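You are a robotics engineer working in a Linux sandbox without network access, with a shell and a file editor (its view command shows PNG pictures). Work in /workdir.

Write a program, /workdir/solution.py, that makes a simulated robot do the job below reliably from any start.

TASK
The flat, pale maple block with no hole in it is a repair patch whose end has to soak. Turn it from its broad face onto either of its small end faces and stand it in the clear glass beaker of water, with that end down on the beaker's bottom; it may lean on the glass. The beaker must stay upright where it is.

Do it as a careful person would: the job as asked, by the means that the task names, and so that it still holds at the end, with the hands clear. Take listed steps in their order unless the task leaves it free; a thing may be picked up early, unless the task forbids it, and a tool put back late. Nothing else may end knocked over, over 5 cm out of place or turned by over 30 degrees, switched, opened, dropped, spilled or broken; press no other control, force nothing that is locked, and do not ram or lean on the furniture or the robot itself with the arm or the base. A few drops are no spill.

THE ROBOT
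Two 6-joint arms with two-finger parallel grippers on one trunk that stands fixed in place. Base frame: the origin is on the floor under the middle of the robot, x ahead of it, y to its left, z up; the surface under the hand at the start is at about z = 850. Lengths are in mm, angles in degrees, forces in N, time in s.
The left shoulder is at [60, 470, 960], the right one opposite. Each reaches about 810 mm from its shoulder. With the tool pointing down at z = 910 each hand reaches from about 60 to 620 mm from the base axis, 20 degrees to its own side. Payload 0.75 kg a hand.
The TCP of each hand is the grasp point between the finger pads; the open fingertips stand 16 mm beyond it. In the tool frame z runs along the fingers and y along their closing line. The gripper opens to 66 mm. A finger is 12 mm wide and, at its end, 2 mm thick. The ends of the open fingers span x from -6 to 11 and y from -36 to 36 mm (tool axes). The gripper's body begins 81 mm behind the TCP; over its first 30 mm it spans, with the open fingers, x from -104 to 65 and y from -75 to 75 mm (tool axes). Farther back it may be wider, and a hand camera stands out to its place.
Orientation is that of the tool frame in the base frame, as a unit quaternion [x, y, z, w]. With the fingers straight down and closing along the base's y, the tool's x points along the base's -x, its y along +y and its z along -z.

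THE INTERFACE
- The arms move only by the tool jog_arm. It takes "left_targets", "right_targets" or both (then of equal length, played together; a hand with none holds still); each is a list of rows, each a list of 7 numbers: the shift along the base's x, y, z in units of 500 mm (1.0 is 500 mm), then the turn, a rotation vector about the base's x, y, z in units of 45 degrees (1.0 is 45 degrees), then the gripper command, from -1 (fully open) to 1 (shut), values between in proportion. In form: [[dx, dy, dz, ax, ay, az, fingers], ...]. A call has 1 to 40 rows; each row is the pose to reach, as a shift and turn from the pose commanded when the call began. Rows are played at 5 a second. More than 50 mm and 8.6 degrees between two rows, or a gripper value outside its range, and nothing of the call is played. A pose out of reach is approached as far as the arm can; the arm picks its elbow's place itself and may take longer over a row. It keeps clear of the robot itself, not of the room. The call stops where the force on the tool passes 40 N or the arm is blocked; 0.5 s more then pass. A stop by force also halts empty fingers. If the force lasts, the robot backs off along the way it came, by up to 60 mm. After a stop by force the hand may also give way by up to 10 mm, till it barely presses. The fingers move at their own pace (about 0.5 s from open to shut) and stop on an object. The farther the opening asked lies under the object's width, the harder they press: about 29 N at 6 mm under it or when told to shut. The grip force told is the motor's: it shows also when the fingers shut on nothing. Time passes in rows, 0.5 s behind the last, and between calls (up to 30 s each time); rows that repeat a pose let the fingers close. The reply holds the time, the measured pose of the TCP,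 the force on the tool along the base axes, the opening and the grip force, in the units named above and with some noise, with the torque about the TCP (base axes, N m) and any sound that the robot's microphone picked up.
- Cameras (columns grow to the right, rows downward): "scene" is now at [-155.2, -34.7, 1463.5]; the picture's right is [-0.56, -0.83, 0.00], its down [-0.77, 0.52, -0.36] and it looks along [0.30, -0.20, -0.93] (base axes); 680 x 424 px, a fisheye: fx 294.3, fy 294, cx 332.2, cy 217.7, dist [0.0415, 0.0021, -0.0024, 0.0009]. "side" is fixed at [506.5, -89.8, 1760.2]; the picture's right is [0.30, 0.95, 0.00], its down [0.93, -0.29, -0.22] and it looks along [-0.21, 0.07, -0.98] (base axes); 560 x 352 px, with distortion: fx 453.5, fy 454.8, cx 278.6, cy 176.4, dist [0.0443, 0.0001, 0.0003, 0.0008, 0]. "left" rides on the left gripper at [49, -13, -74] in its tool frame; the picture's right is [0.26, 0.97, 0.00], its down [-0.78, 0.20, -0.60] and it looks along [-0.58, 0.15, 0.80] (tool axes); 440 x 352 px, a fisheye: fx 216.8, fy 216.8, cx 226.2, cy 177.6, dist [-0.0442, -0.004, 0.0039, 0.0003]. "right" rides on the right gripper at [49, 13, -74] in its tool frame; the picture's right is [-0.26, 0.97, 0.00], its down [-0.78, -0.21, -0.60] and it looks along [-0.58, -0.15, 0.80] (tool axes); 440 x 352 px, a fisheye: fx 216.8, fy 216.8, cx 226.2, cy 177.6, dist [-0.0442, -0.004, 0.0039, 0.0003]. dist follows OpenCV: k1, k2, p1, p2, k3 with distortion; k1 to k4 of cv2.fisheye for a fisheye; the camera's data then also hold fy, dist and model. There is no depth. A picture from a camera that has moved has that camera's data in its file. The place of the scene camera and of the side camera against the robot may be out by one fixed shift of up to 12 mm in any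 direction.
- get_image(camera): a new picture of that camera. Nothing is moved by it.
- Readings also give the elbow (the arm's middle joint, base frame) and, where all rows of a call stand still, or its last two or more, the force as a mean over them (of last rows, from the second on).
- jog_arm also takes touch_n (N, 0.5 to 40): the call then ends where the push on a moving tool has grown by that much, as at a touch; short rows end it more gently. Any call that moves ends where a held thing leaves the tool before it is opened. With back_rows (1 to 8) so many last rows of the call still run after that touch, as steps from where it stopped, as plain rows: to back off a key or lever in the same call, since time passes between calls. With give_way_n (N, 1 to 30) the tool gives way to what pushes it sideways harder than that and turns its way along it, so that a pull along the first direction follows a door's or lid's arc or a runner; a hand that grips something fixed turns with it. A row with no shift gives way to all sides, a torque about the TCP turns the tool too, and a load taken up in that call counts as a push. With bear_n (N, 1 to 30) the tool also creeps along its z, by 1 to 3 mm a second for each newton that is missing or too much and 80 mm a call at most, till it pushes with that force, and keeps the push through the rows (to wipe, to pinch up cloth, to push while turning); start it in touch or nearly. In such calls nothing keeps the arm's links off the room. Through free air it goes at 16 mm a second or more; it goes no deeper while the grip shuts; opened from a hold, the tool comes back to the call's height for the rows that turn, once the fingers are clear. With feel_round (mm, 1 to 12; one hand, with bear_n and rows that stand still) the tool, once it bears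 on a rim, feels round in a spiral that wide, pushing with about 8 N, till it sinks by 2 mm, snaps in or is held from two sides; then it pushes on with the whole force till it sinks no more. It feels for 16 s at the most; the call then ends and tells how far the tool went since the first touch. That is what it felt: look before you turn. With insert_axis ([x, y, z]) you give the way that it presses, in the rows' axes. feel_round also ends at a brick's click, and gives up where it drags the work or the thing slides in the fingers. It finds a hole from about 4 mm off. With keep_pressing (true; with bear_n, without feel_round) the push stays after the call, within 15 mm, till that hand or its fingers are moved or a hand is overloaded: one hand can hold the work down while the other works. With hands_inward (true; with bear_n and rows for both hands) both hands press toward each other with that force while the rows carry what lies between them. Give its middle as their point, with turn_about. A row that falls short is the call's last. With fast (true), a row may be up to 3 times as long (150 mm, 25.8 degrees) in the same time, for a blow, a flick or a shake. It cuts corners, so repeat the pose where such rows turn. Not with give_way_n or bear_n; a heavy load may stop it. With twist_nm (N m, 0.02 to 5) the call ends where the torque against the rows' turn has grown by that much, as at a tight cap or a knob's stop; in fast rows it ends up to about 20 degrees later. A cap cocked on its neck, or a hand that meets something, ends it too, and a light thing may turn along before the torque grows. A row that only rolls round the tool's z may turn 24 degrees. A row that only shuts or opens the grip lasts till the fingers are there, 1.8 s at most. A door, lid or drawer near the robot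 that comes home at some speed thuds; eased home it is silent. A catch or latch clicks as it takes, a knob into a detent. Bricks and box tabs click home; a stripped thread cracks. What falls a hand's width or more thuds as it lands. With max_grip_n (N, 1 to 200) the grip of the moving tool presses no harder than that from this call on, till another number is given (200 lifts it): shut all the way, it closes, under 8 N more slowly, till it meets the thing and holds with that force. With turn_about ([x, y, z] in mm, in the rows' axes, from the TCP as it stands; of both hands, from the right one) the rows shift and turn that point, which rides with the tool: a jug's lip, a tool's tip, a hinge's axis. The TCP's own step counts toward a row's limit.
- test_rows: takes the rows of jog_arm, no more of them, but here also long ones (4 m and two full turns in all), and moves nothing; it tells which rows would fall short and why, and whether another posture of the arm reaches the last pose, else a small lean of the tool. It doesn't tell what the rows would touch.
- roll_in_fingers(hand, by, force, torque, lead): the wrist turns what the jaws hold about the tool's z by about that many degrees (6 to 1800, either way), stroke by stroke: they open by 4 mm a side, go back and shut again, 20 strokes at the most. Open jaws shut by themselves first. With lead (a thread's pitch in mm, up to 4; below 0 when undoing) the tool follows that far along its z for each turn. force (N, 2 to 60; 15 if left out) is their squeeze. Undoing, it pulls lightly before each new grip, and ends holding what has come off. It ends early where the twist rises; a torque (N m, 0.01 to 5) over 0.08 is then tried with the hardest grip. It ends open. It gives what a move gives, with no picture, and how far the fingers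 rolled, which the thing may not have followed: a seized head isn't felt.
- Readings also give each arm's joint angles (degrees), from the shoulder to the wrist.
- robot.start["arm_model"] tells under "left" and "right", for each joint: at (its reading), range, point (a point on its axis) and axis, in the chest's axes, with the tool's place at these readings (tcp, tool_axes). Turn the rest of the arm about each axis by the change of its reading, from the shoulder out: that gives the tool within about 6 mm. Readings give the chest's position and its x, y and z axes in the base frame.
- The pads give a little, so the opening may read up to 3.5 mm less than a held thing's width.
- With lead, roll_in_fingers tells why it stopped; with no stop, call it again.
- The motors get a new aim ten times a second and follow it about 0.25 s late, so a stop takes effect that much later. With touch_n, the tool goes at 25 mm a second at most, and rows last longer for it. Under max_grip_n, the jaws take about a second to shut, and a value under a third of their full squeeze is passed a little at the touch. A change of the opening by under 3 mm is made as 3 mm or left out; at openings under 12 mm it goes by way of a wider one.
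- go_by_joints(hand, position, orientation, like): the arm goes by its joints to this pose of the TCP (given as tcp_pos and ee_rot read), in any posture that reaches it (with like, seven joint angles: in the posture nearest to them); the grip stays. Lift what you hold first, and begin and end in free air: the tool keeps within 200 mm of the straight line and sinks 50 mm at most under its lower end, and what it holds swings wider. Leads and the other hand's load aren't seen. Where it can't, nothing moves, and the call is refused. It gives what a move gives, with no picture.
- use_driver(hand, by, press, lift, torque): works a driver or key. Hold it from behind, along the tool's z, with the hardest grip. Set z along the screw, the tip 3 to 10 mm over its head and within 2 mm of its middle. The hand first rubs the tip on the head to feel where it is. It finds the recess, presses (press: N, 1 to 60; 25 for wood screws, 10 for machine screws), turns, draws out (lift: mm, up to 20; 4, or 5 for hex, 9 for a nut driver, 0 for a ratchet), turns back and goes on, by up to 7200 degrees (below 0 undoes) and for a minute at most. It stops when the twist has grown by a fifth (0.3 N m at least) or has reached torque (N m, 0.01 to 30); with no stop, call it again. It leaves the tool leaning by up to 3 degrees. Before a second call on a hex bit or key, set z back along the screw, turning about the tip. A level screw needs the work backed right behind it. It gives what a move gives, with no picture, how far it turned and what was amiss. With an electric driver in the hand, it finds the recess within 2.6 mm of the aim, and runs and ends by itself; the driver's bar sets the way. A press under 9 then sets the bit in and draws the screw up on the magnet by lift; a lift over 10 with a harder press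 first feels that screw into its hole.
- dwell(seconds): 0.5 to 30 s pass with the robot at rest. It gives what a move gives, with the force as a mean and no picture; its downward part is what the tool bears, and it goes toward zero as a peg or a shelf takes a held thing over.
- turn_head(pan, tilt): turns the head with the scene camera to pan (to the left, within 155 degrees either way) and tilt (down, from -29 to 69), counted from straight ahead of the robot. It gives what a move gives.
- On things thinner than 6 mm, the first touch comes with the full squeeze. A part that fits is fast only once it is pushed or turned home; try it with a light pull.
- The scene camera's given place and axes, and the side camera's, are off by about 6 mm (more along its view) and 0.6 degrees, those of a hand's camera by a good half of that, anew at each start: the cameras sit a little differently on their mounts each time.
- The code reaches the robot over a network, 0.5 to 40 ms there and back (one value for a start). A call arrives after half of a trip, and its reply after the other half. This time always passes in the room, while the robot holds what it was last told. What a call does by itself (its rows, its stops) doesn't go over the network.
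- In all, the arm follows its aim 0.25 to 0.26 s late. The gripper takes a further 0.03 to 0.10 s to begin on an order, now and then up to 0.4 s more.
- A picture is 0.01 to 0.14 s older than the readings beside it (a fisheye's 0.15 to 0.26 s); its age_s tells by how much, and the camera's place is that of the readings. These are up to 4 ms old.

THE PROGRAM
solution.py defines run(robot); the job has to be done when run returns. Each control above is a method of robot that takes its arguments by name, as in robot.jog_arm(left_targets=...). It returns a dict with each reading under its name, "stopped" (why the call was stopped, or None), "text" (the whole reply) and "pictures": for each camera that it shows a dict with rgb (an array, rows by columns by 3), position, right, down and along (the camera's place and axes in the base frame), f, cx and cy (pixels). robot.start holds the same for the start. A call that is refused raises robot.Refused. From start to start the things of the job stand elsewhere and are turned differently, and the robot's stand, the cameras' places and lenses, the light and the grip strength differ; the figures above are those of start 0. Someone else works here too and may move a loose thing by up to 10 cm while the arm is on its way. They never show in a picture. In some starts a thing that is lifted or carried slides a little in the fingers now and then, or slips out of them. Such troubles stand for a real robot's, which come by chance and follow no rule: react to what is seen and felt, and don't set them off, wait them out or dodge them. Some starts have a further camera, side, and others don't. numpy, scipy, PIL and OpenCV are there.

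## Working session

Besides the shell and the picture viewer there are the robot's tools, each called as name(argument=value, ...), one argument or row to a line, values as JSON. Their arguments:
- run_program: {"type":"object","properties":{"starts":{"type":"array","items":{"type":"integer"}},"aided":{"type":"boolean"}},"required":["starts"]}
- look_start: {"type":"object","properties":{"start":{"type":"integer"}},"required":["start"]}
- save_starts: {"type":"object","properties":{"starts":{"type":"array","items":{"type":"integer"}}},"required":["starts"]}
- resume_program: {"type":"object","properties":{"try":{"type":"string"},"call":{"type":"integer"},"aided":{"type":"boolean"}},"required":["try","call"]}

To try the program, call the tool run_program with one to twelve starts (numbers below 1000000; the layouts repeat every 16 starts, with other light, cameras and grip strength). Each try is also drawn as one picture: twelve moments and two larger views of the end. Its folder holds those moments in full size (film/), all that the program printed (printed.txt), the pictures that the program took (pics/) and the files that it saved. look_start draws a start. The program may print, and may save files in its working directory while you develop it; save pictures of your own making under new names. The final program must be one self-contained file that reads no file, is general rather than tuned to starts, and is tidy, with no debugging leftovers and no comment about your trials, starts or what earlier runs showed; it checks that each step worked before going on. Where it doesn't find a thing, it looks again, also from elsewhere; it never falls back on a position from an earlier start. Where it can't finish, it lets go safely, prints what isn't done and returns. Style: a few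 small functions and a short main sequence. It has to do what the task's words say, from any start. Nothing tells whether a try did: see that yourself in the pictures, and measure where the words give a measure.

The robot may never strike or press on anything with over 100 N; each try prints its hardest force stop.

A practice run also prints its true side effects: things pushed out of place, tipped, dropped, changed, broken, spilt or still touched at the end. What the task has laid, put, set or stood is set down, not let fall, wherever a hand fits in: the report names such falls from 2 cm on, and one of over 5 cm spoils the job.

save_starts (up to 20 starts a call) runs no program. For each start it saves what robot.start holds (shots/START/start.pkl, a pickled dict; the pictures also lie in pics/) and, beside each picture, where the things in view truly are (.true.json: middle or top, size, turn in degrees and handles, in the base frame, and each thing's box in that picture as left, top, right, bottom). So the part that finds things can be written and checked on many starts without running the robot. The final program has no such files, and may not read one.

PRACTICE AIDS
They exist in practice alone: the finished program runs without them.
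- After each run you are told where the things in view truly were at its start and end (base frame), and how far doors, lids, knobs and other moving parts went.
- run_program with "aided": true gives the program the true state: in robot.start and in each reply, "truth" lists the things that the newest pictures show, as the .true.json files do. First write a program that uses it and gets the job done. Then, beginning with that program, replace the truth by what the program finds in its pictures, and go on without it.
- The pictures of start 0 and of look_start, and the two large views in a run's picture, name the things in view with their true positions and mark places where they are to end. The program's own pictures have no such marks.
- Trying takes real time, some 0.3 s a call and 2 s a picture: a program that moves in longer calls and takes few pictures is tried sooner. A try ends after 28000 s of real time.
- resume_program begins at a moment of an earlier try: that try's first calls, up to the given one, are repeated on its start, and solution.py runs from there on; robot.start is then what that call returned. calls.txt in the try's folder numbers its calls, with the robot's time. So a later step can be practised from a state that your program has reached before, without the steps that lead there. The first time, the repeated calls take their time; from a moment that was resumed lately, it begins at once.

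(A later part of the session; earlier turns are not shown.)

View /workdir/v/side.png

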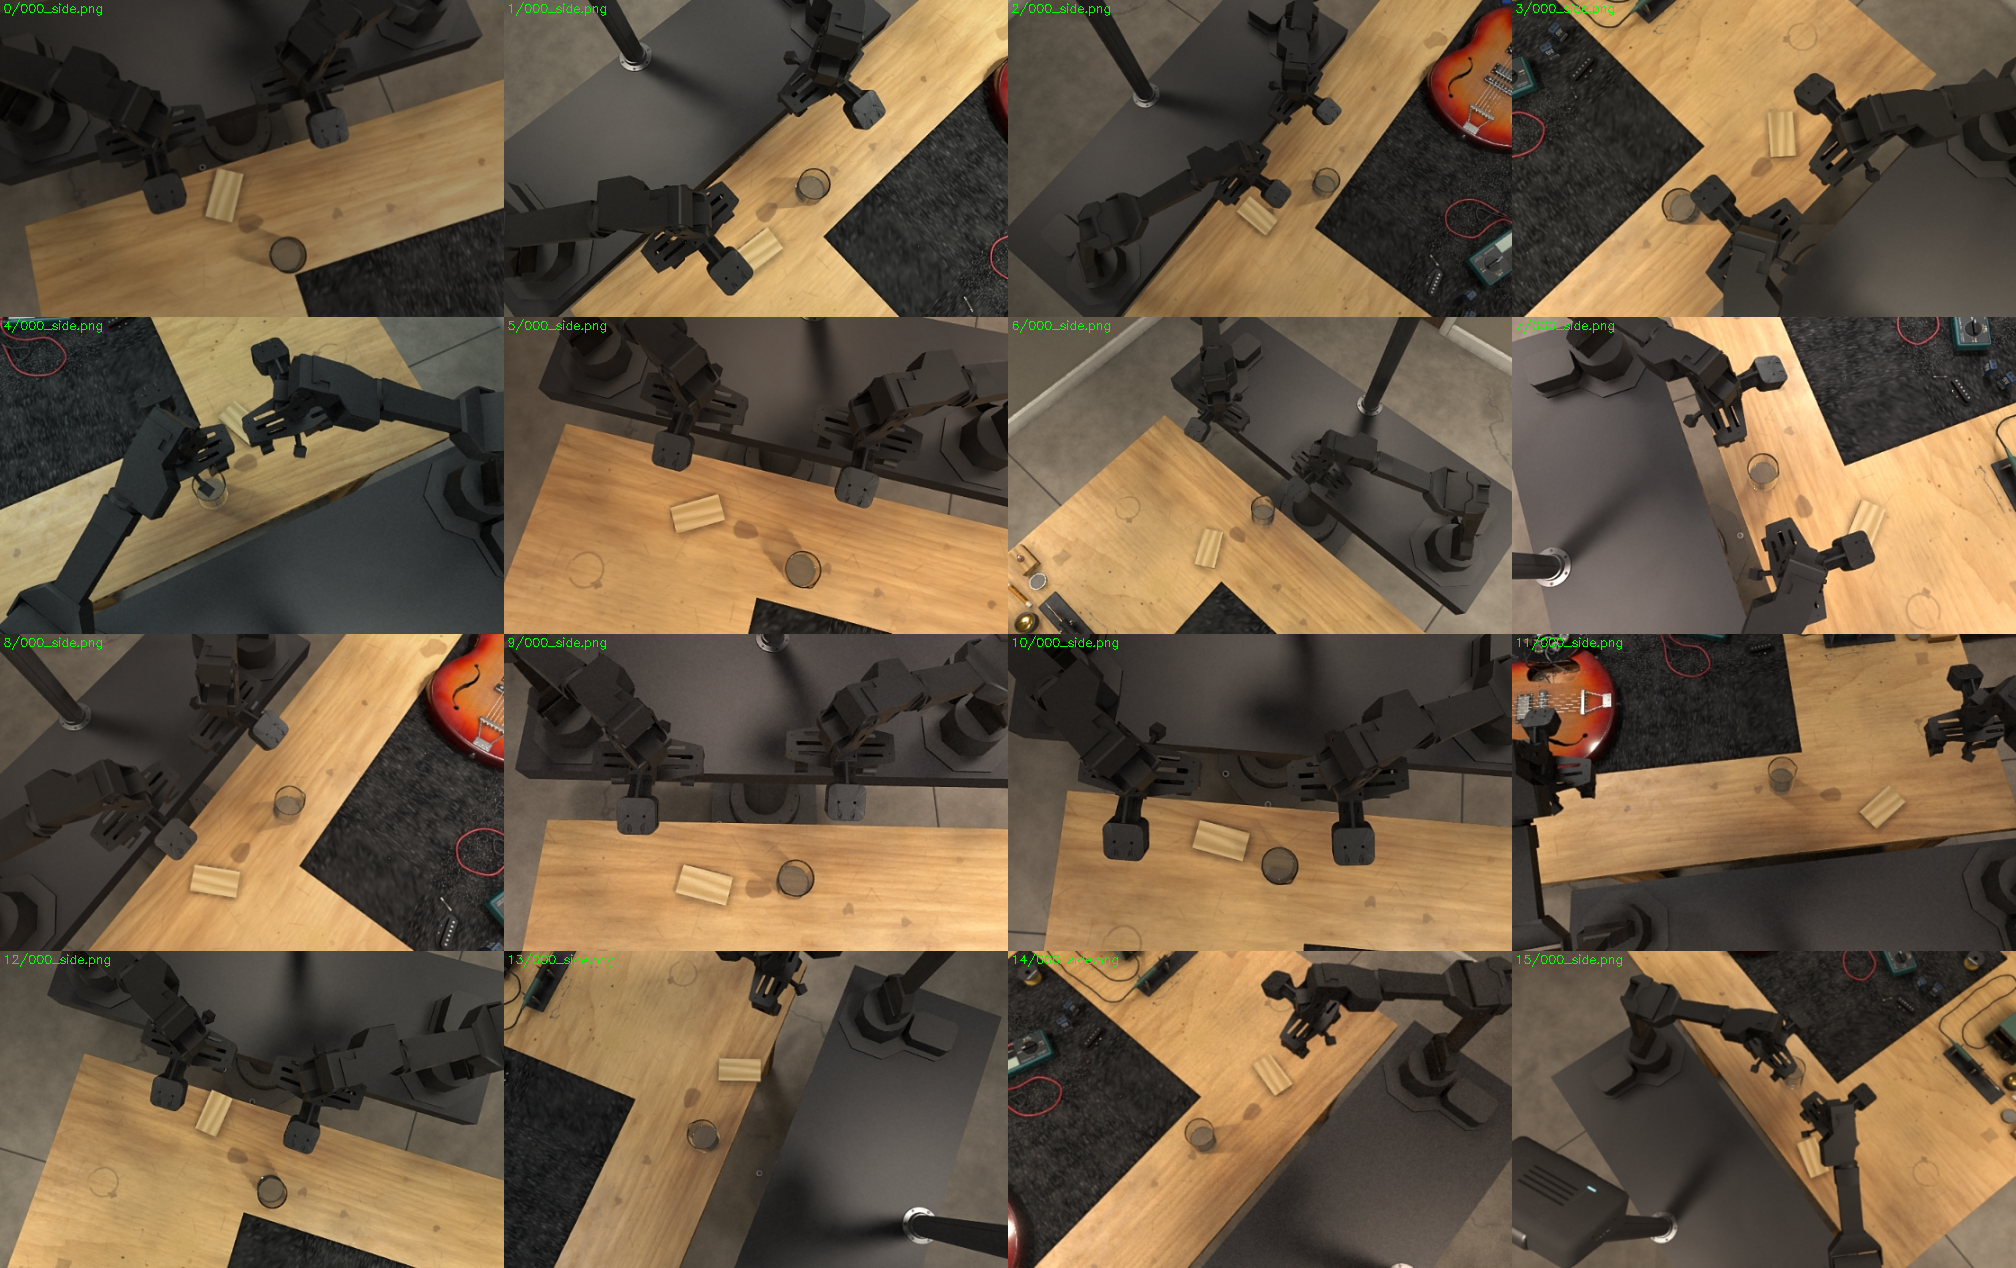

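View /workdir/v/right.png

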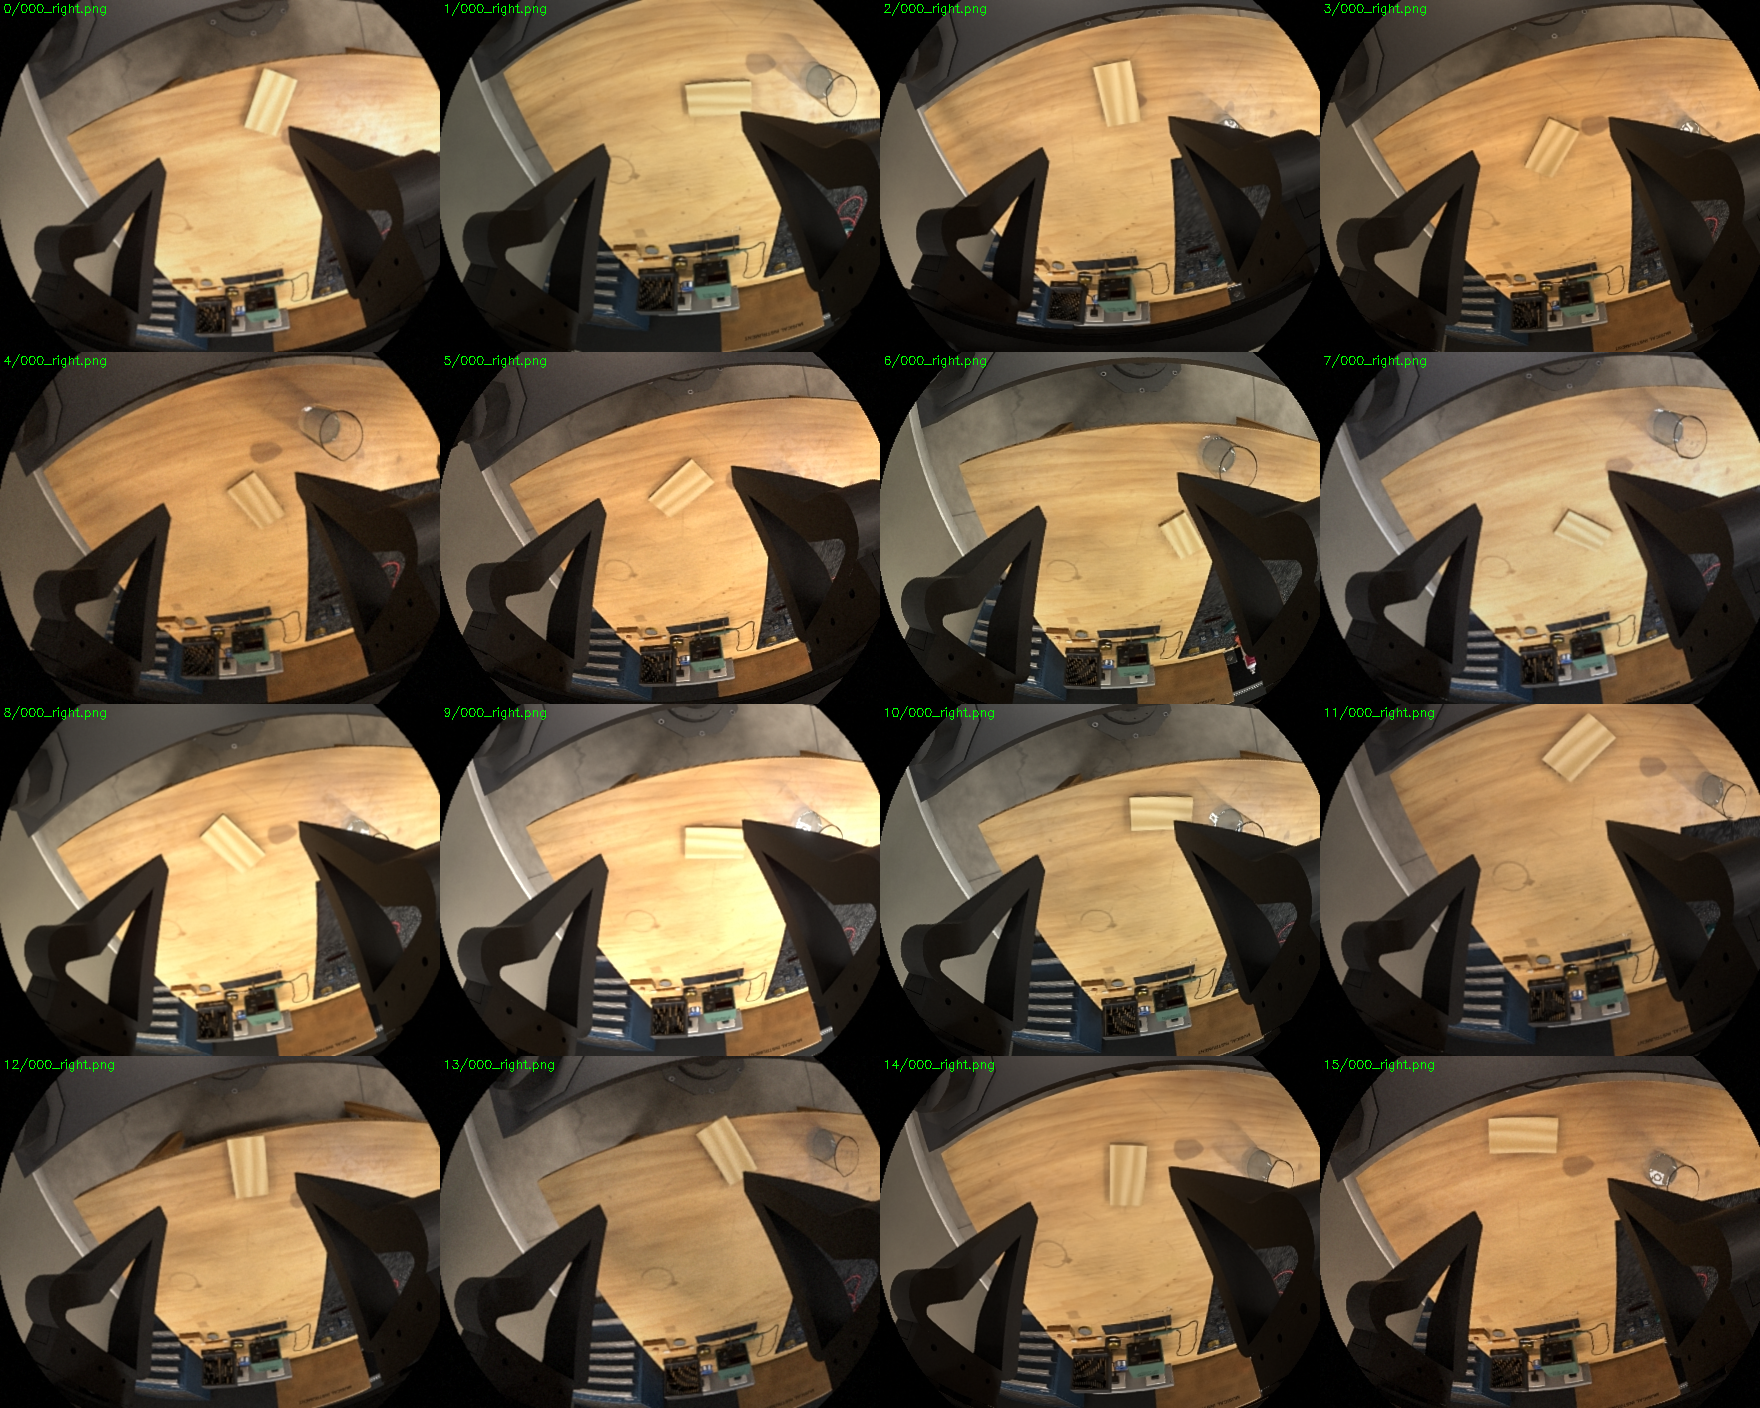

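```bash
cd /workdir && cat > crop.py <<'E'
import json,cv2,numpy as np
def crops(cam,name,starts,half,sc):
    out=[]
    for s in starts:
        im=cv2.imread(f'shots/{s}/pics/000_{cam}.png')
        t=[t for t in json.load(open(f'shots/{s}/pics/000_{cam}.true.json'))['things'] if name in t['name']][0]
        b=t['box'];c=((b[0]+b[2])/2,(b[1]+b[3])/2)
        p=cv2.getRectSubPix(im,(2*half,2*half),(round(c[0])-.5,round(c[1])-.5))
        out.append(cv2.resize(p,None,fx=sc,fy=sc,interpolation=cv2.INTER_CUBIC))
    return np.hstack(out)
M=np.vstack([crops('right','maple',[0,4,9,13],50,4),crops('right','beaker',[1,4,7,13],50,4),crops('scene','beaker',[0,1,4,5],40,5)])
cv2.imwrite('v/crop.png',M)
E
python3 crop.py
```

```text
(no output)
```

View /workdir/v/crop.png

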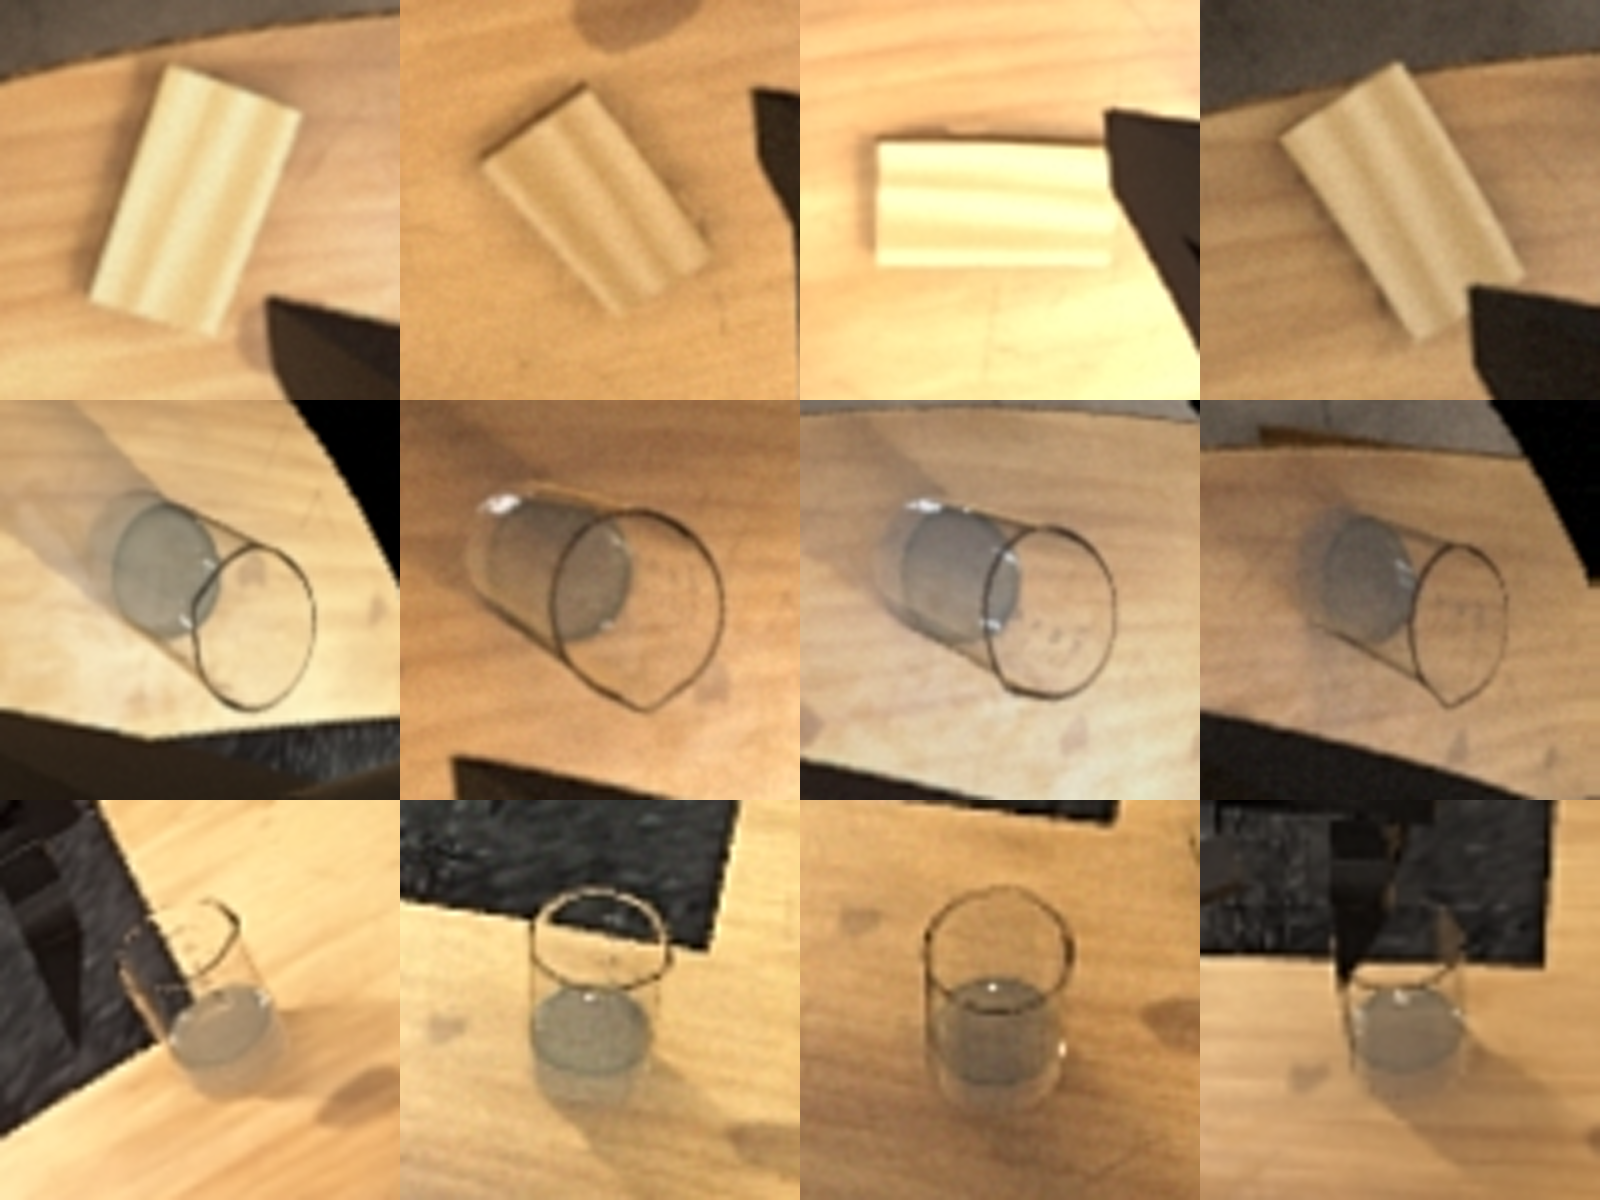

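```bash
mkdir -p /workdir/dev && cd /workdir/dev && cat > base.py <<'E'
import numpy as np, cv2
from scipy.spatial.transform import Rotation as Rot
from scipy.optimize import least_squares

def rot(axis, deg):
    return Rot.from_euler(axis, deg, degrees=True).as_matrix()
def pose(R=np.eye(3), p=(0,0,0)):
    T=np.eye(4); T[:3,:3]=R; T[:3,3]=p; return T
def apply(T,P):
    return np.asarray(P,float)@T[:3,:3].T+T[:3,3]
inv=np.linalg.inv
def cam_pose(pic):
    R=Rot.from_matrix(np.column_stack([pic['right'],pic['down'],pic['along']])).as_matrix()
    return pose(R,pic['position'])
def project(pic,P):
    P=np.asarray(P,float)
    r=np.hypot(P[...,0],P[...,1])+1e-9
    k=pic.get('dist',np.zeros(5))
    if pic.get('model')=='fisheye':
        t=np.arctan2(r,P[...,2]); t2=t*t
        s=t*(1+t2*(k[0]+t2*(k[1]+t2*(k[2]+t2*k[3]))))/r
    else:
        z=np.maximum(P[...,2],1e-3); t2=(r/z)**2
        s=(1+t2*(k[0]+t2*(k[1]+t2*k[4])))/z
    return np.stack([pic['cx']+pic['f']*s*P[...,0],pic['cy']+pic.get('fy',pic['f'])*s*P[...,1]],-1)
def rays(pic,uv):
    uv=np.asarray(uv,float)
    x=(uv[...,0]-pic['cx'])/pic['f']; y=(uv[...,1]-pic['cy'])/pic['fy']
    d=np.hypot(x,y)+1e-9; t=d.copy(); k=pic['dist']
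    for _ in range(8):
        t2=t*t; t=d/(1+t2*(k[0]+t2*(k[1]+t2*(k[2]+t2*k[3]))))
    return np.stack([np.sin(t)*x/d,np.sin(t)*y/d,np.cos(t)],-1)
def tool_pose(r,h):
    return pose(Rot.from_quat(r[h+'_ee_rot']).as_matrix(),r[h+'_tcp_pos'])
UP,FORE,HAND,OFF=305.9,300.,200.,11.31
LIM=np.array([[-175,175],[-104,70],[2,178],[-175,175],[-105,126],[-175,175]],float)
def sh(h): return np.array([60.,470. if h=='left' else -470.,960.])
def fk(h,q):
    s=-1 if h=='left' else 1
    A=rot('z',s*q[0]); F=A@rot('y',q[1]+q[2]); R=F@rot('ZYZ',[s*q[3],q[4],s*q[5]])
    return pose(R,sh(h)+UP*(A@rot('y',q[1]+OFF))[:,2]+FORE*F[:,2]+HAND*R[:,2])
def ik(h,T):
    s=-1 if h=='left' else 1
    w=T[:3,3]-HAND*T[:3,2]-sh(h); d=np.linalg.norm(w)
    if d>=UP+FORE: return []
    az=np.degrees(np.arctan2(w[1],w[0])); el=np.degrees(np.arccos(w[2]/d))
    a=np.degrees(np.arccos((UP**2+d*d-FORE**2)/(2*UP*d))); b=np.degrees(np.arccos((FORE**2+d*d-UP**2)/(2*FORE*d)))
    q2=el-a-OFF; q4=el+b-q2
    e=Rot.from_matrix((rot('z',az)@rot('y',el+b)).T@T[:3,:3]).as_euler('ZYZ',degrees=True)
    out=[]
    for f in (e,np.array([e[0]+180,-e[1],e[2]+180])):
        f=(f+180)%360-180
        out.append(np.array([s*az,q2,q4,s*f[0],f[1],s*f[2]]))
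    return out
def margin(q): return np.min(np.minimum(q-LIM[:,0],LIM[:,1]-q))
E
cat > feas.py <<'E'
from base import *
import pickle,json,glob
np.set_printoptions(precision=0,suppress=True,linewidth=150)
for s in range(16):
    d=pickle.load(open(f'../shots/{s}/start.pkl','rb'))
    th={t['name'][:3]:t for t in json.load(open(f'../shots/{s}/pics/000_scene.true.json'))['things']}
    if s==0:
        for h in('left','right'):
            q=np.delete(d[h+'_joint angles'],2); print(np.round(fk(h,q),3)[:3,3],d[h+'_tcp_pos'],ik(h,tool_pose(d,h))[0],q)
    b=np.array(th['map']['centre']);yaw=th['map']['yaw'];k=np.array(th['lab']['centre'])
    a=22
    print('start',s)
    for h in('right','left'):
        txt=''
        for psi in(yaw,yaw+180):
            R=rot('z',psi)@rot('y',180-a); tip=b+rot('z',psi)@[-47,0,-4]
            q=ik(h,pose(R,tip-16*R[:,2]))
            txt+=f' {q[0] if q and margin(q[0])>0 else None}'
        rad=np.degrees(np.arctan2(*(k-sh(h))[[1,0]]))
        for z in(1065,957):
            R=rot('z',rad+10)@rot('y',90+a)@rot('z',180)
            q=ik(h,pose(R,np.array([k[0],k[1],z])-12*R[:,2]))
            txt+=f' | {q[0] if q else None}'
        print('  ',h[0],txt)
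E
python3 feas.py
```

```text
[ 288.   47. 1130.] [287.8, 47.2, 1130.1] [ 62.  38.  18.   0. 124.  62.] [ 62.  38.  18.   0. 124.  62.]
[ 309. -174. 1131.] [308.6, -173.9, 1131.3] [ 50.   8.  66.  -0. 107.  50.] [ 50.   8.  66.   0. 107.  50.]
start 0
   r  [ 65.  29.  89. -24.  66. 106.] [  35.   38.   74.   20.   79. -121.] | [ 39.  21.  84.  59.  16. 117.] | [ 39.  29.  93. 124.  16.  50.]
   l  [ 69.  48.  54. -16.  61.  45.] None | [  51.   29.   71.  -46.   18. -131.] | [  51.   36.   81. -105.   13.  -69.]
start 1
   r  [ 36.  18. 107.  24.  42. -65.] None | [ 56.  19.  87.  63.  15. 113.] | [ 56.  27.  96. 127.  17.  46.]
   l  None [ 52.  52.  46.  16.  66. -48.] | [ 57.  -5. 118. -92.  15. -81.] | [  57.    8.  128. -145.   27.  -26.]
start 2
   r  [  44.   44.   62.   16.   90. -137.] [ 70.  20. 105. -27.  52.  89.] | [ 53.  25.  76.  51.  17. 125.] | [ 53.  33.  86. 114.  14.  60.]
   l  None [ 76.  54.  43. -22.  78.  78.] | [ 52.  -0. 113. -90.  15. -84.] | [  52.   11.  122. -143.   25.  -28.]
start 3
   r  [ 59.  37.  74. -22.  74. 109.] [  31.   40.   69.   21.   78. -113.] | [ 55.  44.  45.  28.  27. 149.] | [ 55.  48.  58.  62.  14. 114.]
   l  [63. 51. 49. -9. 60. 24.] None | [ 45.  -7. 120. -93.  15. -81.] | [  45.    6.  130. -145.   27.  -25.]
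start 4
   r  None [ 55.  25.  96. -17.  41.  43.] | [ 61.  12.  97.  74.  14. 100.] | [ 61.  21. 106. 135.  20.  37.]
   l  None None | [ 65. -11. 125. -93.  16. -80.] | [  65.    3.  135. -146.   29.  -24.]
start 5
   r  [  30.   26.   94.   25.   62. -103.] [ 60.  38.  73. -19.  81. 125.] | [ 52.  31.  67.  42.  19. 134.] | [52. 38. 77. 99. 13. 76.]
   l  None [62. 50. 51. -1. 57.  3.] | [ 49.   1. 112. -89.  15. -85.] | [  49.   12.  121. -143.   25.  -28.]
start 6
   r  [44. 35. 78. -7. 46. 18.] None | [ 52.   3. 109.  87.  14.  87.] | [ 52.  14. 118. 142.  24.  30.]
   l  None None | [ 64.   5. 106. -84.  14. -90.] | [  64.   16.  115. -141.   23.  -31.]
start 7
   r  None [ 30.  22. 102.  10.  36. -22.] | [ 56.   6. 106.  84.  14.  90.] | [ 56.  16. 115. 141.  23.  31.]
   l  None None | [ 65.  -1. 114. -90.  15. -83.] | [  65.   11.  123. -144.   25.  -27.]
start 8
   r  [ 54.  13. 116. -18.  33.  39.] None | [ 55.  31.  66.  42.  20. 135.] | [55. 38. 77. 98. 13. 77.]
   l  None None | [ 50.  -5. 118. -92.  15. -81.] | [  50.    7.  128. -145.   27.  -26.]
start 9
   r  None [ 30.  20. 105.  24.  43. -62.] | [ 50.  19.  87.  63.  15. 113.] | [ 50.  27.  96. 127.  17.  46.]
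   l  None None | [ 54.   6. 105. -83.  14. -92.] | [  54.   17.  113. -140.   22.  -32.]
start 10
   r  [ 55.  64.  24. -10. 112. 153.] [ 38.  16. 111.  23.  39. -58.] | [ 49.  13.  95.  72.  14. 103.] | [ 49.  22. 104. 134.  19.  39.]
   l  [ 53.  51.  48.  17.  66. -52.] None | [ 57.   9. 101. -79.  14. -95.] | [  57.   19.  110. -138.   21.  -34.]
start 11
   r  [ 67.  20. 105. -20.  69. 131.] [  28.   11.  119.   27.   56. -113.] | [ 53.  15.  92.  69.  15. 106.] | [ 53.  24. 101. 132.  18.  41.]
   l  [74. 60. 31. -8. 68. 21.] None | [ 58.   1. 111. -89.  15. -86.] | [  58.   12.  120. -143.   25.  -29.]
start 12
   r  [  43.   53.   46.   16.   97. -132.] [ 68.  26.  94. -26.  56.  88.] | [ 50.  42.  48.  30.  26. 147.] | [ 50.  46.  61.  67.  14. 109.]
   l  None [ 72.  47.  57. -22.  69.  73.] | [ 44.   4. 107. -86.  14. -89.] | [  44.   15.  116. -141.   23.  -30.]
start 13
   r  [ 53.   2. 131. -23.  30.  51.] [  38.   41.   68.    6.   92. -164.] | [ 52.   7. 104.  83.  14.  92.] | [ 52.  17. 113. 140.  22.  32.]
   l  None None | [ 62.   4. 107. -85.  14. -89.] | [  62.   15.  116. -141.   23.  -31.]
start 14
   r  [  30.   35.   78.   15.   84. -140.] [ 59.  13. 116. -29.  48.  92.] | [ 54.  17.  90.  66.  15. 109.] | [ 54.  25.  99. 130.  18.  43.]
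   l  None None | [ 58.  -2. 115. -91.  15. -83.] | [  58.   10.  124. -144.   26.  -27.]
start 15
   r  [ 64.  45.  60.  -4.  97. 169.] [ 54.   3. 130.  17.  27. -34.] | [ 59.  27.  73.  48.  18. 128.] | [ 59.  34.  83. 109.  14.  65.]
   l  [ 62.  38.  73.  18.  54. -52.] None | [ 55. -12. 126. -93.  16. -80.] | [  55.    1.  136. -146.   29.  -24.]
```

```bash
cd /workdir/dev && cat > motion.py <<'E'
import pickle
np.set_printoptions(precision=1,suppress=True,linewidth=170)
class Arm:
    def __init__(s,robot,h):
        s.robot,s.h,s.r,s.grip=robot,h,robot.start,-1.
        s.log=[]
    @property
    def T(s): return tool_pose(s.r,s.h)
    @property
    def q(s): return np.delete(s.r[s.h+'_joint angles'],2)
    def note(s,tag):
        r=s.r;h=s.h
        print(f"{tag:12s} t={r['clock']} p={r[h+'_tcp_pos']} q={s.q} F={r[h+'_force']} w={r[h+'_width']} g={r[h+'_grasp_force']} stop={r['stopped']} pics={list(r.get('pictures',{}))}")
    def play(s,poses,hold=1,**kw):
        T=s.T
        rows=[[*((P[:3,3]-T[:3,3])/500),*(Rot.from_matrix(P[:3,:3]@T[:3,:3].T).as_rotvec(degrees=True)/45),s.grip] for P in poses]
        rows+=[rows[-1]]*hold
        s.r=s.robot.jog_arm(**{s.h+'_targets':[[float(v) for v in r] for r in rows]},**kw)
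    def line(s,G,step=30,hold=1,**kw):
        T=s.T; w=Rot.from_matrix(G[:3,:3]@T[:3,:3].T).as_rotvec(); d=G[:3,3]-T[:3,3]
        n=int(max(np.linalg.norm(d)/step,np.degrees(np.linalg.norm(w))/7))+1
        s.play([pose(Rot.from_rotvec(w*k/n).as_matrix()@T[:3,:3],T[:3,3]+d*k/n) for k in range(1,n+1)],hold,**kw)
    def err(s,G):
        T=s.T
        return np.r_[T[:3,3]-G[:3,3],Rot.from_matrix(T[:3,:3]@G[:3,:3].T).as_rotvec(degrees=True)]
    def joints(s,q):
        G=fk(s.h,q)
        s.r=s.robot.go_by_joints(hand=s.h,position=G[:3,3].tolist(),orientation=Rot.from_matrix(G[:3,:3]).as_quat().tolist(),like=np.insert(q,2,0).tolist())
    def look(s,cam=None,tag=''):
        r=s.robot.get_image(camera=cam or s.h)
        s.log.append((tag,cam or s.h,r,s.r))
        return r['pictures'][cam or s.h]
    def save(s): pickle.dump(s.log,open('log.pkl','wb'))
E
cat > e1.py <<'E'
def run(robot):
    R=Arm(robot,'right');L=Arm(robot,'left')
    th={t['name'][:3]:t for t in robot.start['truth']}
    print(th)
    L.line(pose(L.T[:3,:3],[280,430,1150]));L.note('park')
    print(L.r['text'])
    r=robot.turn_head(pan=0,tilt=52);print(r['text'], list(r.get('pictures',{})))
    R.look('scene','scene');print(R.log[-1][2]['text'],R.log[-1][2].keys())
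    b=np.array(th['map']['centre']);yaw=th['map']['yaw'];k=np.array(th['lab']['centre'])
    a=22
    rad=np.degrees(np.arctan2(*(b-sh('right'))[[1,0]]))
    psi=rad+(yaw-rad+90)%180-90
    Rg=rot('z',psi)@rot('y',180-a); tip=b+rot('z',psi)@[-47,0,-6]
    for hgt in(150,80,40,25):
        G=pose(Rg,tip-16*Rg[:,2]+[0,0,hgt])
        for i in range(3):
            R.line(G);print(R.err(G))
        R.note(f'h{hgt}');R.look(tag=f'h{hgt}')
    G0=R.T
    for ax in range(3):
        for d in (1,1,1,1,-1,-1,-1,-1,-1,-1,2,2,-2):
            T=R.T;G=T.copy();G[ax,3]+=d*(1 if ax<2 else 1);R.line(G);print(ax,d,R.err(T),R.r['right_force'])
    R.save()
E
cat base.py motion.py e1.py > ../solution.py
```

```text
(no output)
```

run_program(
  starts=[4],
  aided=true,
)

```text
start 4: the program ran to its end; ended at 53 s after 58 calls; force stops 0; side effects: none; picture: runs/002_start4/film.png
truly, at the start (base frame, mm): maple repair patch middle [433.0, -62.0, 856.0], turned -157.0 degrees; lab beaker middle [308.0, 73.0, 897.0], turned 177.0 degrees
truly, at the end (base frame, mm): maple repair patch middle [416.0, -127.0, 856.0], turned -152.0 degrees; lab beaker middle [308.0, 73.0, 897.0], turned 177.0 degrees
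 -3.8] w=65.9 g=0.1 stop=None pics=[]
[ 0.8  3.1  5.9  0.3 -0.1  0.4]
[-0.1  0.5 -0.5  0.4 -0.3  0.2]
[-0.4 -1.3 -2.6 -0.3  0.1 -0. ]
h40          t=14.3 p=[383.8, -84.0, 902.2] q=[ 54.5  22.   93.3 -15.6  47.   40.3] F=[-5.8, -6.8, 0.3] w=65.9 g=0.0 stop=None pics=[]
[ 0.9  0.7  1.9 -0.1  0.3 -0.3]
[ 1.1 -0.8 -1.1 -0.1 -0.3 -0.2]
[ 0.9 -0.8 -1.3 -0.3 -0.2 -0.3]
h25          t=17.0 p=[385.1, -83.5, 888.5] q=[ 54.5  23.4  94.  -16.5  44.9  41.5] F=[0.0, 0.1, 1.9] w=65.9 g=0.1 stop=None pics=[]
0 1 [-0.2  0.  -0.2  0.1  0.   0.1] [-1.6, -1.9, 1.8]
0 1 [ 0.   0.  -0.1 -0.   0.1  0.1] [-4.2, -5.8, 1.6]
0 1 [ 0.1  0.1  0.  -0.  -0.   0.1] [-6.9, -8.2, 1.2]
0 1 [ 0.5 -0.2 -0.4  0.   0.   0. ] [-8.3, -10.2, 0.4]
0 -1 [0.2 0.1 0.  0.  0.  0. ] [-7.0, -6.7, -0.2]
0 -1 [0. 0. 0. 0. 0. 0.] [-2.1, -2.7, 2.2]
0 -1 [ 0.  -0.1 -0.2  0.   0.   0. ] [0.9, -0.2, 2.8]
0 -1 [-0.1 -0.1 -0.2  0.   0.  -0.1] [2.6, 1.9, 2.3]
0 -1 [-1.6  0.  -1.9  0.   0.2  0.1] [4.2, 7.5, 3.2]
0 -1 [-0.9 -0.9 -1.3 -0.1  0.1 -0. ] [6.3, 7.8, 2.9]
0 2 [-0.2  0.  -0.1 -0.  -0.   0.1] [0.5, 0.6, 0.9]
0 2 [ 0.3 -0.2  0.  -0.   0.1  0.1] [-4.3, -4.7, 1.0]
0 -2 [0.1 0.1 0.  0.  0.  0. ] [1.0, 0.8, 1.4]
1 1 [0. 0. 0. 0. 0. 0.] [-0.8, 0.2, -0.1]
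1 1 [-0.5  0.5  0.1  0.1 -0.1  0.1] [-4.0, -6.4, -0.7]
1 1 [0.  0.1 0.2 0.  0.  0. ] [-6.1, -10.0, -1.4]
1 1 [ 0.3  1.1  0.8  0.  -0.1 -0.1] [-8.0, -12.0, -1.3]
1 -1 [0.  0.2 0.1 0.  0.  0. ] [-5.0, -7.8, -0.1]
1 -1 [0.1 0.1 0.1 0.  0.  0. ] [-1.6, -3.6, 1.5]
1 -1 [0. 0. 0. 0. 0. 0.] [-1.5, -2.7, 1.4]
1 -1 [ 0.   0.1 -0.2  0.1  0.   0. ] [4.2, 6.2, 3.5]
1 -1 [-0.2 -0.6 -0.9 -0.1  0.1 -0. ] [3.6, 8.5, 2.8]
1 -1 [-0.5 -0.9 -1.1 -0.  -0.   0.1] [4.8, 8.6, 2.4]
1 2 [-0.1 -0.1 -0.1  0.   0.   0. ] [-1.0, -0.9, -0.3]
1 2 [ 0.1  0.2  0.1  0.   0.  -0.1] [-6.1, -11.9, -1.2]
1 -2 [0.  0.1 0.  0.  0.  0. ] [1.1, 3.2, 1.5]
2 1 [-0.1 -0.3  0.  -0.1  0.1 -0. ] [-4.8, -5.7, -2.0]
2 1 [ 0.  -0.3  0.  -0.1  0.1 -0. ] [-5.1, -5.0, -2.6]
2 1 [-0.1 -0.1  0.1 -0.  -0.   0.1] [-0.2, 0.2, -2.6]
2 1 [-0.3 -0.6  0.1 -0.1 -0.  -0.1] [-1.4, -1.5, -3.4]
2 -1 [0.1 0.1 0.1 0.  0.  0. ] [-0.5, -1.2, -3.5]
2 -1 [0.1 0.  0.1 0.  0.  0. ] [-0.1, 0.3, -1.3]
2 -1 [0.  0.1 0.1 0.1 0.1 0.1] [2.8, 4.7, 0.0]
2 -1 [ 0.1  0.3  0.   0.1 -0.1  0. ] [3.1, 5.1, 2.1]
2 -1 [ 0.2  0.4  0.   0.  -0.1 -0. ] [-0.3, 1.7, 2.0]
2 -1 [ 0.2  0.4  0.1  0.2 -0.1 -0.1] [3.3, 2.1, 1.9]
2 2 [0. 0. 0. 0. 0. 0.] [-2.4, -2.0, -1.2]
2 2 [-0.2 -0.6 -0.1 -0.2  0.2 -0. ] [-2.2, -4.2, -2.6]
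2 -2 [0. 0. 0. 0. 0. 0.] [1.6, 2.0, 1.1]
```

```bash
cd /workdir; ls runs/002_start4 runs/002_start4/pics; head -c 5000 runs/002_start4/printed.txt; head -12 runs/002_start4/calls.txt | cut -c1-200
```

```text
runs/002_start4:
calls.txt
film
film.png
log.pkl
pics
printed.txt
solution.py

runs/002_start4/pics:
000_left.json
000_left.png
000_right.json
000_right.png
000_scene.json
000_scene.png
000_side.json
000_side.png
003_scene.json
003_scene.png
007_right.json
007_right.png
012_right.json
012_right.png
016_right.json
016_right.png
021_right.json
021_right.png
{'map': {'name': 'maple repair patch', 'centre': [433.0, -62.0, 856.0], 'size': [110.0, 60.0, 12.0], 'yaw': -157.0, 'tilt': 0, 'foot_top_z': [850.0, 862.0]}, 'lab': {'name': 'lab beaker', 'centre': [308.0, 73.0, 897.0], 'size': [75.0, 71.0, 95.0], 'yaw': 177.0, 'tilt': 0, 'foot_top_z': [850.0, 945.0]}}
park         t=3.1 p=[282.7, 431.4, 1153.9] q=[  9.8 -22.   93.9   0.  108.7   9.7] F=[11.5, -3.7, 8.9] w=65.9 g=0.1 stop=None pics=[]
clock: 3.1
left_tcp_pos: [282.7, 431.4, 1153.9]
left_ee_rot: [0.001, 1.0, 0.001, -0.005]
left_force: [11.5, -3.7, 8.9]
left_ft_torque: [0.01, -0.38, 0.08]
left_width: 65.9
left_grasp_force: 0.1
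left_joint angles: [9.8, -22.0, 0.0, 93.9, 0.0, 108.7, 9.7]
left_elbow: [3.8, 480.1, 1259.9]
right_tcp_pos: [277.4, -84.6, 1129.9]
right_ee_rot: [-0.001, 1.0, -0.006, -0.003]
right_force: [2.9, 5.5, 5.6]
right_ft_torque: [-0.22, 0.25, 0.01]
right_width: 65.9
right_grasp_force: 0.0
right_joint angles: [60.5, 22.1, 0.0, 45.6, 0.1, 113.2, 60.4]
right_elbow: [142.9, -323.8, 1216.1]
left joints allow a turn about the tool's z of: [180.0, -160.0]
chest position: [0.0, -0.2, 959.9]
chest axes: [[1.0, 0.0, 0.0], [0.0, 1.0, 0.0], [0.0, 0.0, 1.0]]
head pan, tilt: [9.9, 37.8]
clock: 4.3
left_tcp_pos: [282.0, 431.7, 1153.6]
left_ee_rot: [0.001, 1.0, 0.001, -0.005]
left_force: [10.6, -3.1, 9.0]
left_ft_torque: [0.03, -0.36, 0.08]
left_width: 65.9
left_grasp_force: 0.1
left_joint angles: [9.8, -22.1, 0.0, 94.0, 0.0, 108.7, 9.7]
left_elbow: [2.9, 479.9, 1259.9]
right_tcp_pos: [277.4, -84.6, 1129.8]
right_ee_rot: [-0.001, 1.0, -0.006, -0.003]
right_force: [5.6, 9.2, 7.4]
right_ft_torque: [-0.27, 0.28, 0.06]
right_width: 65.9
right_grasp_force: 0.1
right_joint angles: [60.5, 22.1, 0.0, 45.6, 0.1, 113.1, 60.4]
right_elbow: [142.9, -323.8, 1216.1]
chest position: [0.0, -0.2, 959.9]
chest axes: [[1.0, 0.0, 0.0], [0.0, 1.0, 0.0], [0.0, 0.0, 1.0]]
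head pan, tilt: [0.0, 52.0] []
taken dict_keys(['stopped', 'text', 'taken', 'truth', 'pictures'])
[ -2.9   0.5 -12.1  -0.7   1.5   0.3]
[-0.9 -1.5 -5.1 -0.5  0.5  0.4]
[ 0.4 -1.3 -1.4 -0.2 -0.  -0. ]
h150         t=8.1 p=[384.6, -84.0, 1013.4] q=[ 54.4  16.3  79.9 -12.4  65.5  34.6] F=[0.1, -0.1, -7.5] w=65.9 g=0.1 stop=None pics=[]
[ 0.5 -0.3 25.5  2.2 -1.7  0.1]
[-0.  -0.9 -1.3  0.1 -0.2 -0.6]
[-1.3 -1.7 -4.9 -0.4  0.5 -0.1]
h80          t=11.3 p=[382.9, -84.4, 939.9] q=[ 54.5  19.4  89.4 -14.1  53.7  38.2] F=[-10.1, -14.1, -3.8] w=65.9 g=0.1 stop=None pics=[]
[ 0.8  3.1  5.9  0.3 -0.1  0.4]
[-0.1  0.5 -0.5  0.4 -0.3  0.2]
[-0.4 -1.3 -2.6 -0.3  0.1 -0. ]
h40          t=14.3 p=[383.8, -84.0, 902.2] q=[ 54.5  22.   93.3 -15.6  47.   40.3] F=[-5.8, -6.8, 0.3] w=65.9 g=0.0 stop=None pics=[]
[ 0.9  0.7  1.9 -0.1  0.3 -0.3]
[ 1.1 -0.8 -1.1 -0.1 -0.3 -0.2]
[ 0.9 -0.8 -1.3 -0.3 -0.2 -0.3]
h25          t=17.0 p=[385.1, -83.5, 888.5] q=[ 54.5  23.4  94.  -16.5  44.9  41.5] F=[0.0, 0.1, 1.9] w=65.9 g=0.1 stop=None pics=[]
0 1 [-0.2  0.  -0.2  0.1  0.   0.1] [-1.6, -1.9, 1.8]
0 1 [ 0.   0.  -0.1 -0.   0.1  0.1] [-4.2, -5.8, 1.6]
0 1 [ 0.1  0.1  0.  -0.  -0.   0.1] [-6.9, -8.2, 1.2]
0 1 [ 0.5 -0.2 -0.4  0.   0.   0. ] [-8.3, -10.2, 0.4]
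0 -1 [0.2 0.1 0.  0.  0.  0. ] [-7.0, -6.7, -0.2]
0 -1 [0. 0. 0. 0. 0. 0.] [-2.1, -2.7, 2.2]
0 -1 [ 0.  -0.1 -0.2  0.   0.   0. ] [0.9, -0.2, 2.8]
0 -1 [-0.1 -0.1 -0.2  0.   0.  -0.1] [2.6, 1.9, 2.3]
0 -1 [-1.6  0.  -1.9  0.   0.2  0.1] [4.2, 7.5, 3.2]
0 -1 [-0.9 -0.9 -1.3 -0.1  0.1 -0. ] [6.3, 7.8, 2.9]
0 2 [-0.2  0.  -0.1 -0.  -0.   0.1] [0.5, 0.6, 0.9]
0 2 [ 0.3 -0.2  0.  -0.   0.1  0.1] [-4.3, -4.7, 1.0]
0 -2 [0.1 0.1 0.  0.  0.  0. ] [1.0, 0.8, 1.4]
1 1 [0. 0. 0. 0. 0. 0.] [-0.8, 0.2, -0.1]
1 1 [-0.5  0.5  0.1  0.1 -0.1  0.1] [-4.0, -6.4, -0.7]
1 1 [0.  0.1 0.2 0.  0.  0. ] [-6.1, -10.0, -1.4]
1 1 [ 0.3  1.1  0.8  0.  -0.1 -0.1] [-8.0, -12.0, -1.3]
1 -1 [0.  0.2 0.1 0.  0.  0. ] [-5.0, -7.8, -0.1]
1 -1 [0.1 0.1 0.1 0.  0.  0. ] [-1.6, -3.6, 1.5]
1 -1 [0. 0. 0. 0. 0. 0.] [-1.5, -2.7, 1.4]
1 -1 [ 0.   0.1 -0.2  0.1  0.   0. ] [4.2, 6.2, 3.5]
1 -1 [-0.2 -0.6 -0.9 -0.1  0.1 -0. ] [3.6, 8.5, 2.8]
1 -1 [-0.5 -0.9 -1.1 -0.  -0.   0.1] [4.8, 8.6, 2.4]
1 2 [-0.1 -0.1 -0.1  0.   0.   0. ] [-1.0, -0.9, -0.3]
1 2 [ 0.1  0.2  0.1  0.   0.  -0.1] [-6.1, -11.9, -1.2]
1 -2 [0.  0.1 0.  0.  0.  0. ] [1.1, 3.2, 1.5]
2 1 [-0.1 -0.3  0.  -0.1  0.1 -0. ] [-4.8, -5.7, -2.0]
2 1 [ 0.  -0.3  0.  -0.1  0.1 -0. ] [-5.1, -5.0, -2.6]
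2 1 [-0.1 -0.1  0.1 -0.  -0.   0.1] [-0.2, 0.2, -2.6]
2 1 [-0.3 -0.6  0.1 -0.1 -0.  -0.1] [-1.4, -1.5, -3.4]
2 -1 [0.1 0.1 0.1 0.  0.  0. ] [-0.5, -1.2, -3.5]
2 -1 [0.1 0.  0.1 0.  0.  0. ] [-0.1, 0.3, -1.3]
2 -1 [0.  0.1 0.1 0.1 0.1 0.1] [2.8, 4.7, 0.0]
2 -1 [ 0.1  0.3  0.   0.1 -0.1  0. ] [3.1, 5.1, 2.1]
2 -1 [ 0.2  0.4  0.   0.  -0.1 -0. ] [-0.3, 1.7, 2.0]
2 -1 [ 0.2  0.4  0.1  0.2 -0.1 -0.1] [3.3, 2.1, 1.9]
2 2 [0. 0. 0. 0. 0. 0.] [-2.4, -2.0, -1.2]
2 2 [-0.2 -0.6 -0.1 -0.2  0.2 -0. ] [-2.2, -4.2, -2.6]
2 -2 [0. 0. 0. 0. 0. 0.] [1.6, 2.0, 1.1]
1 3.1 s jog_arm
2 4.3 s turn_head
3 4.3 s get_image
4 6.3 s jog_arm
5 7.2 s jog_arm
6 8.1 s jog_arm
7 8.1 s get_image
8 9.4 s jog_arm
9 10.4 s jog_arm
10 11.3 s jog_arm
11 11.3 s get_image
12 12.4 s jog_arm
```

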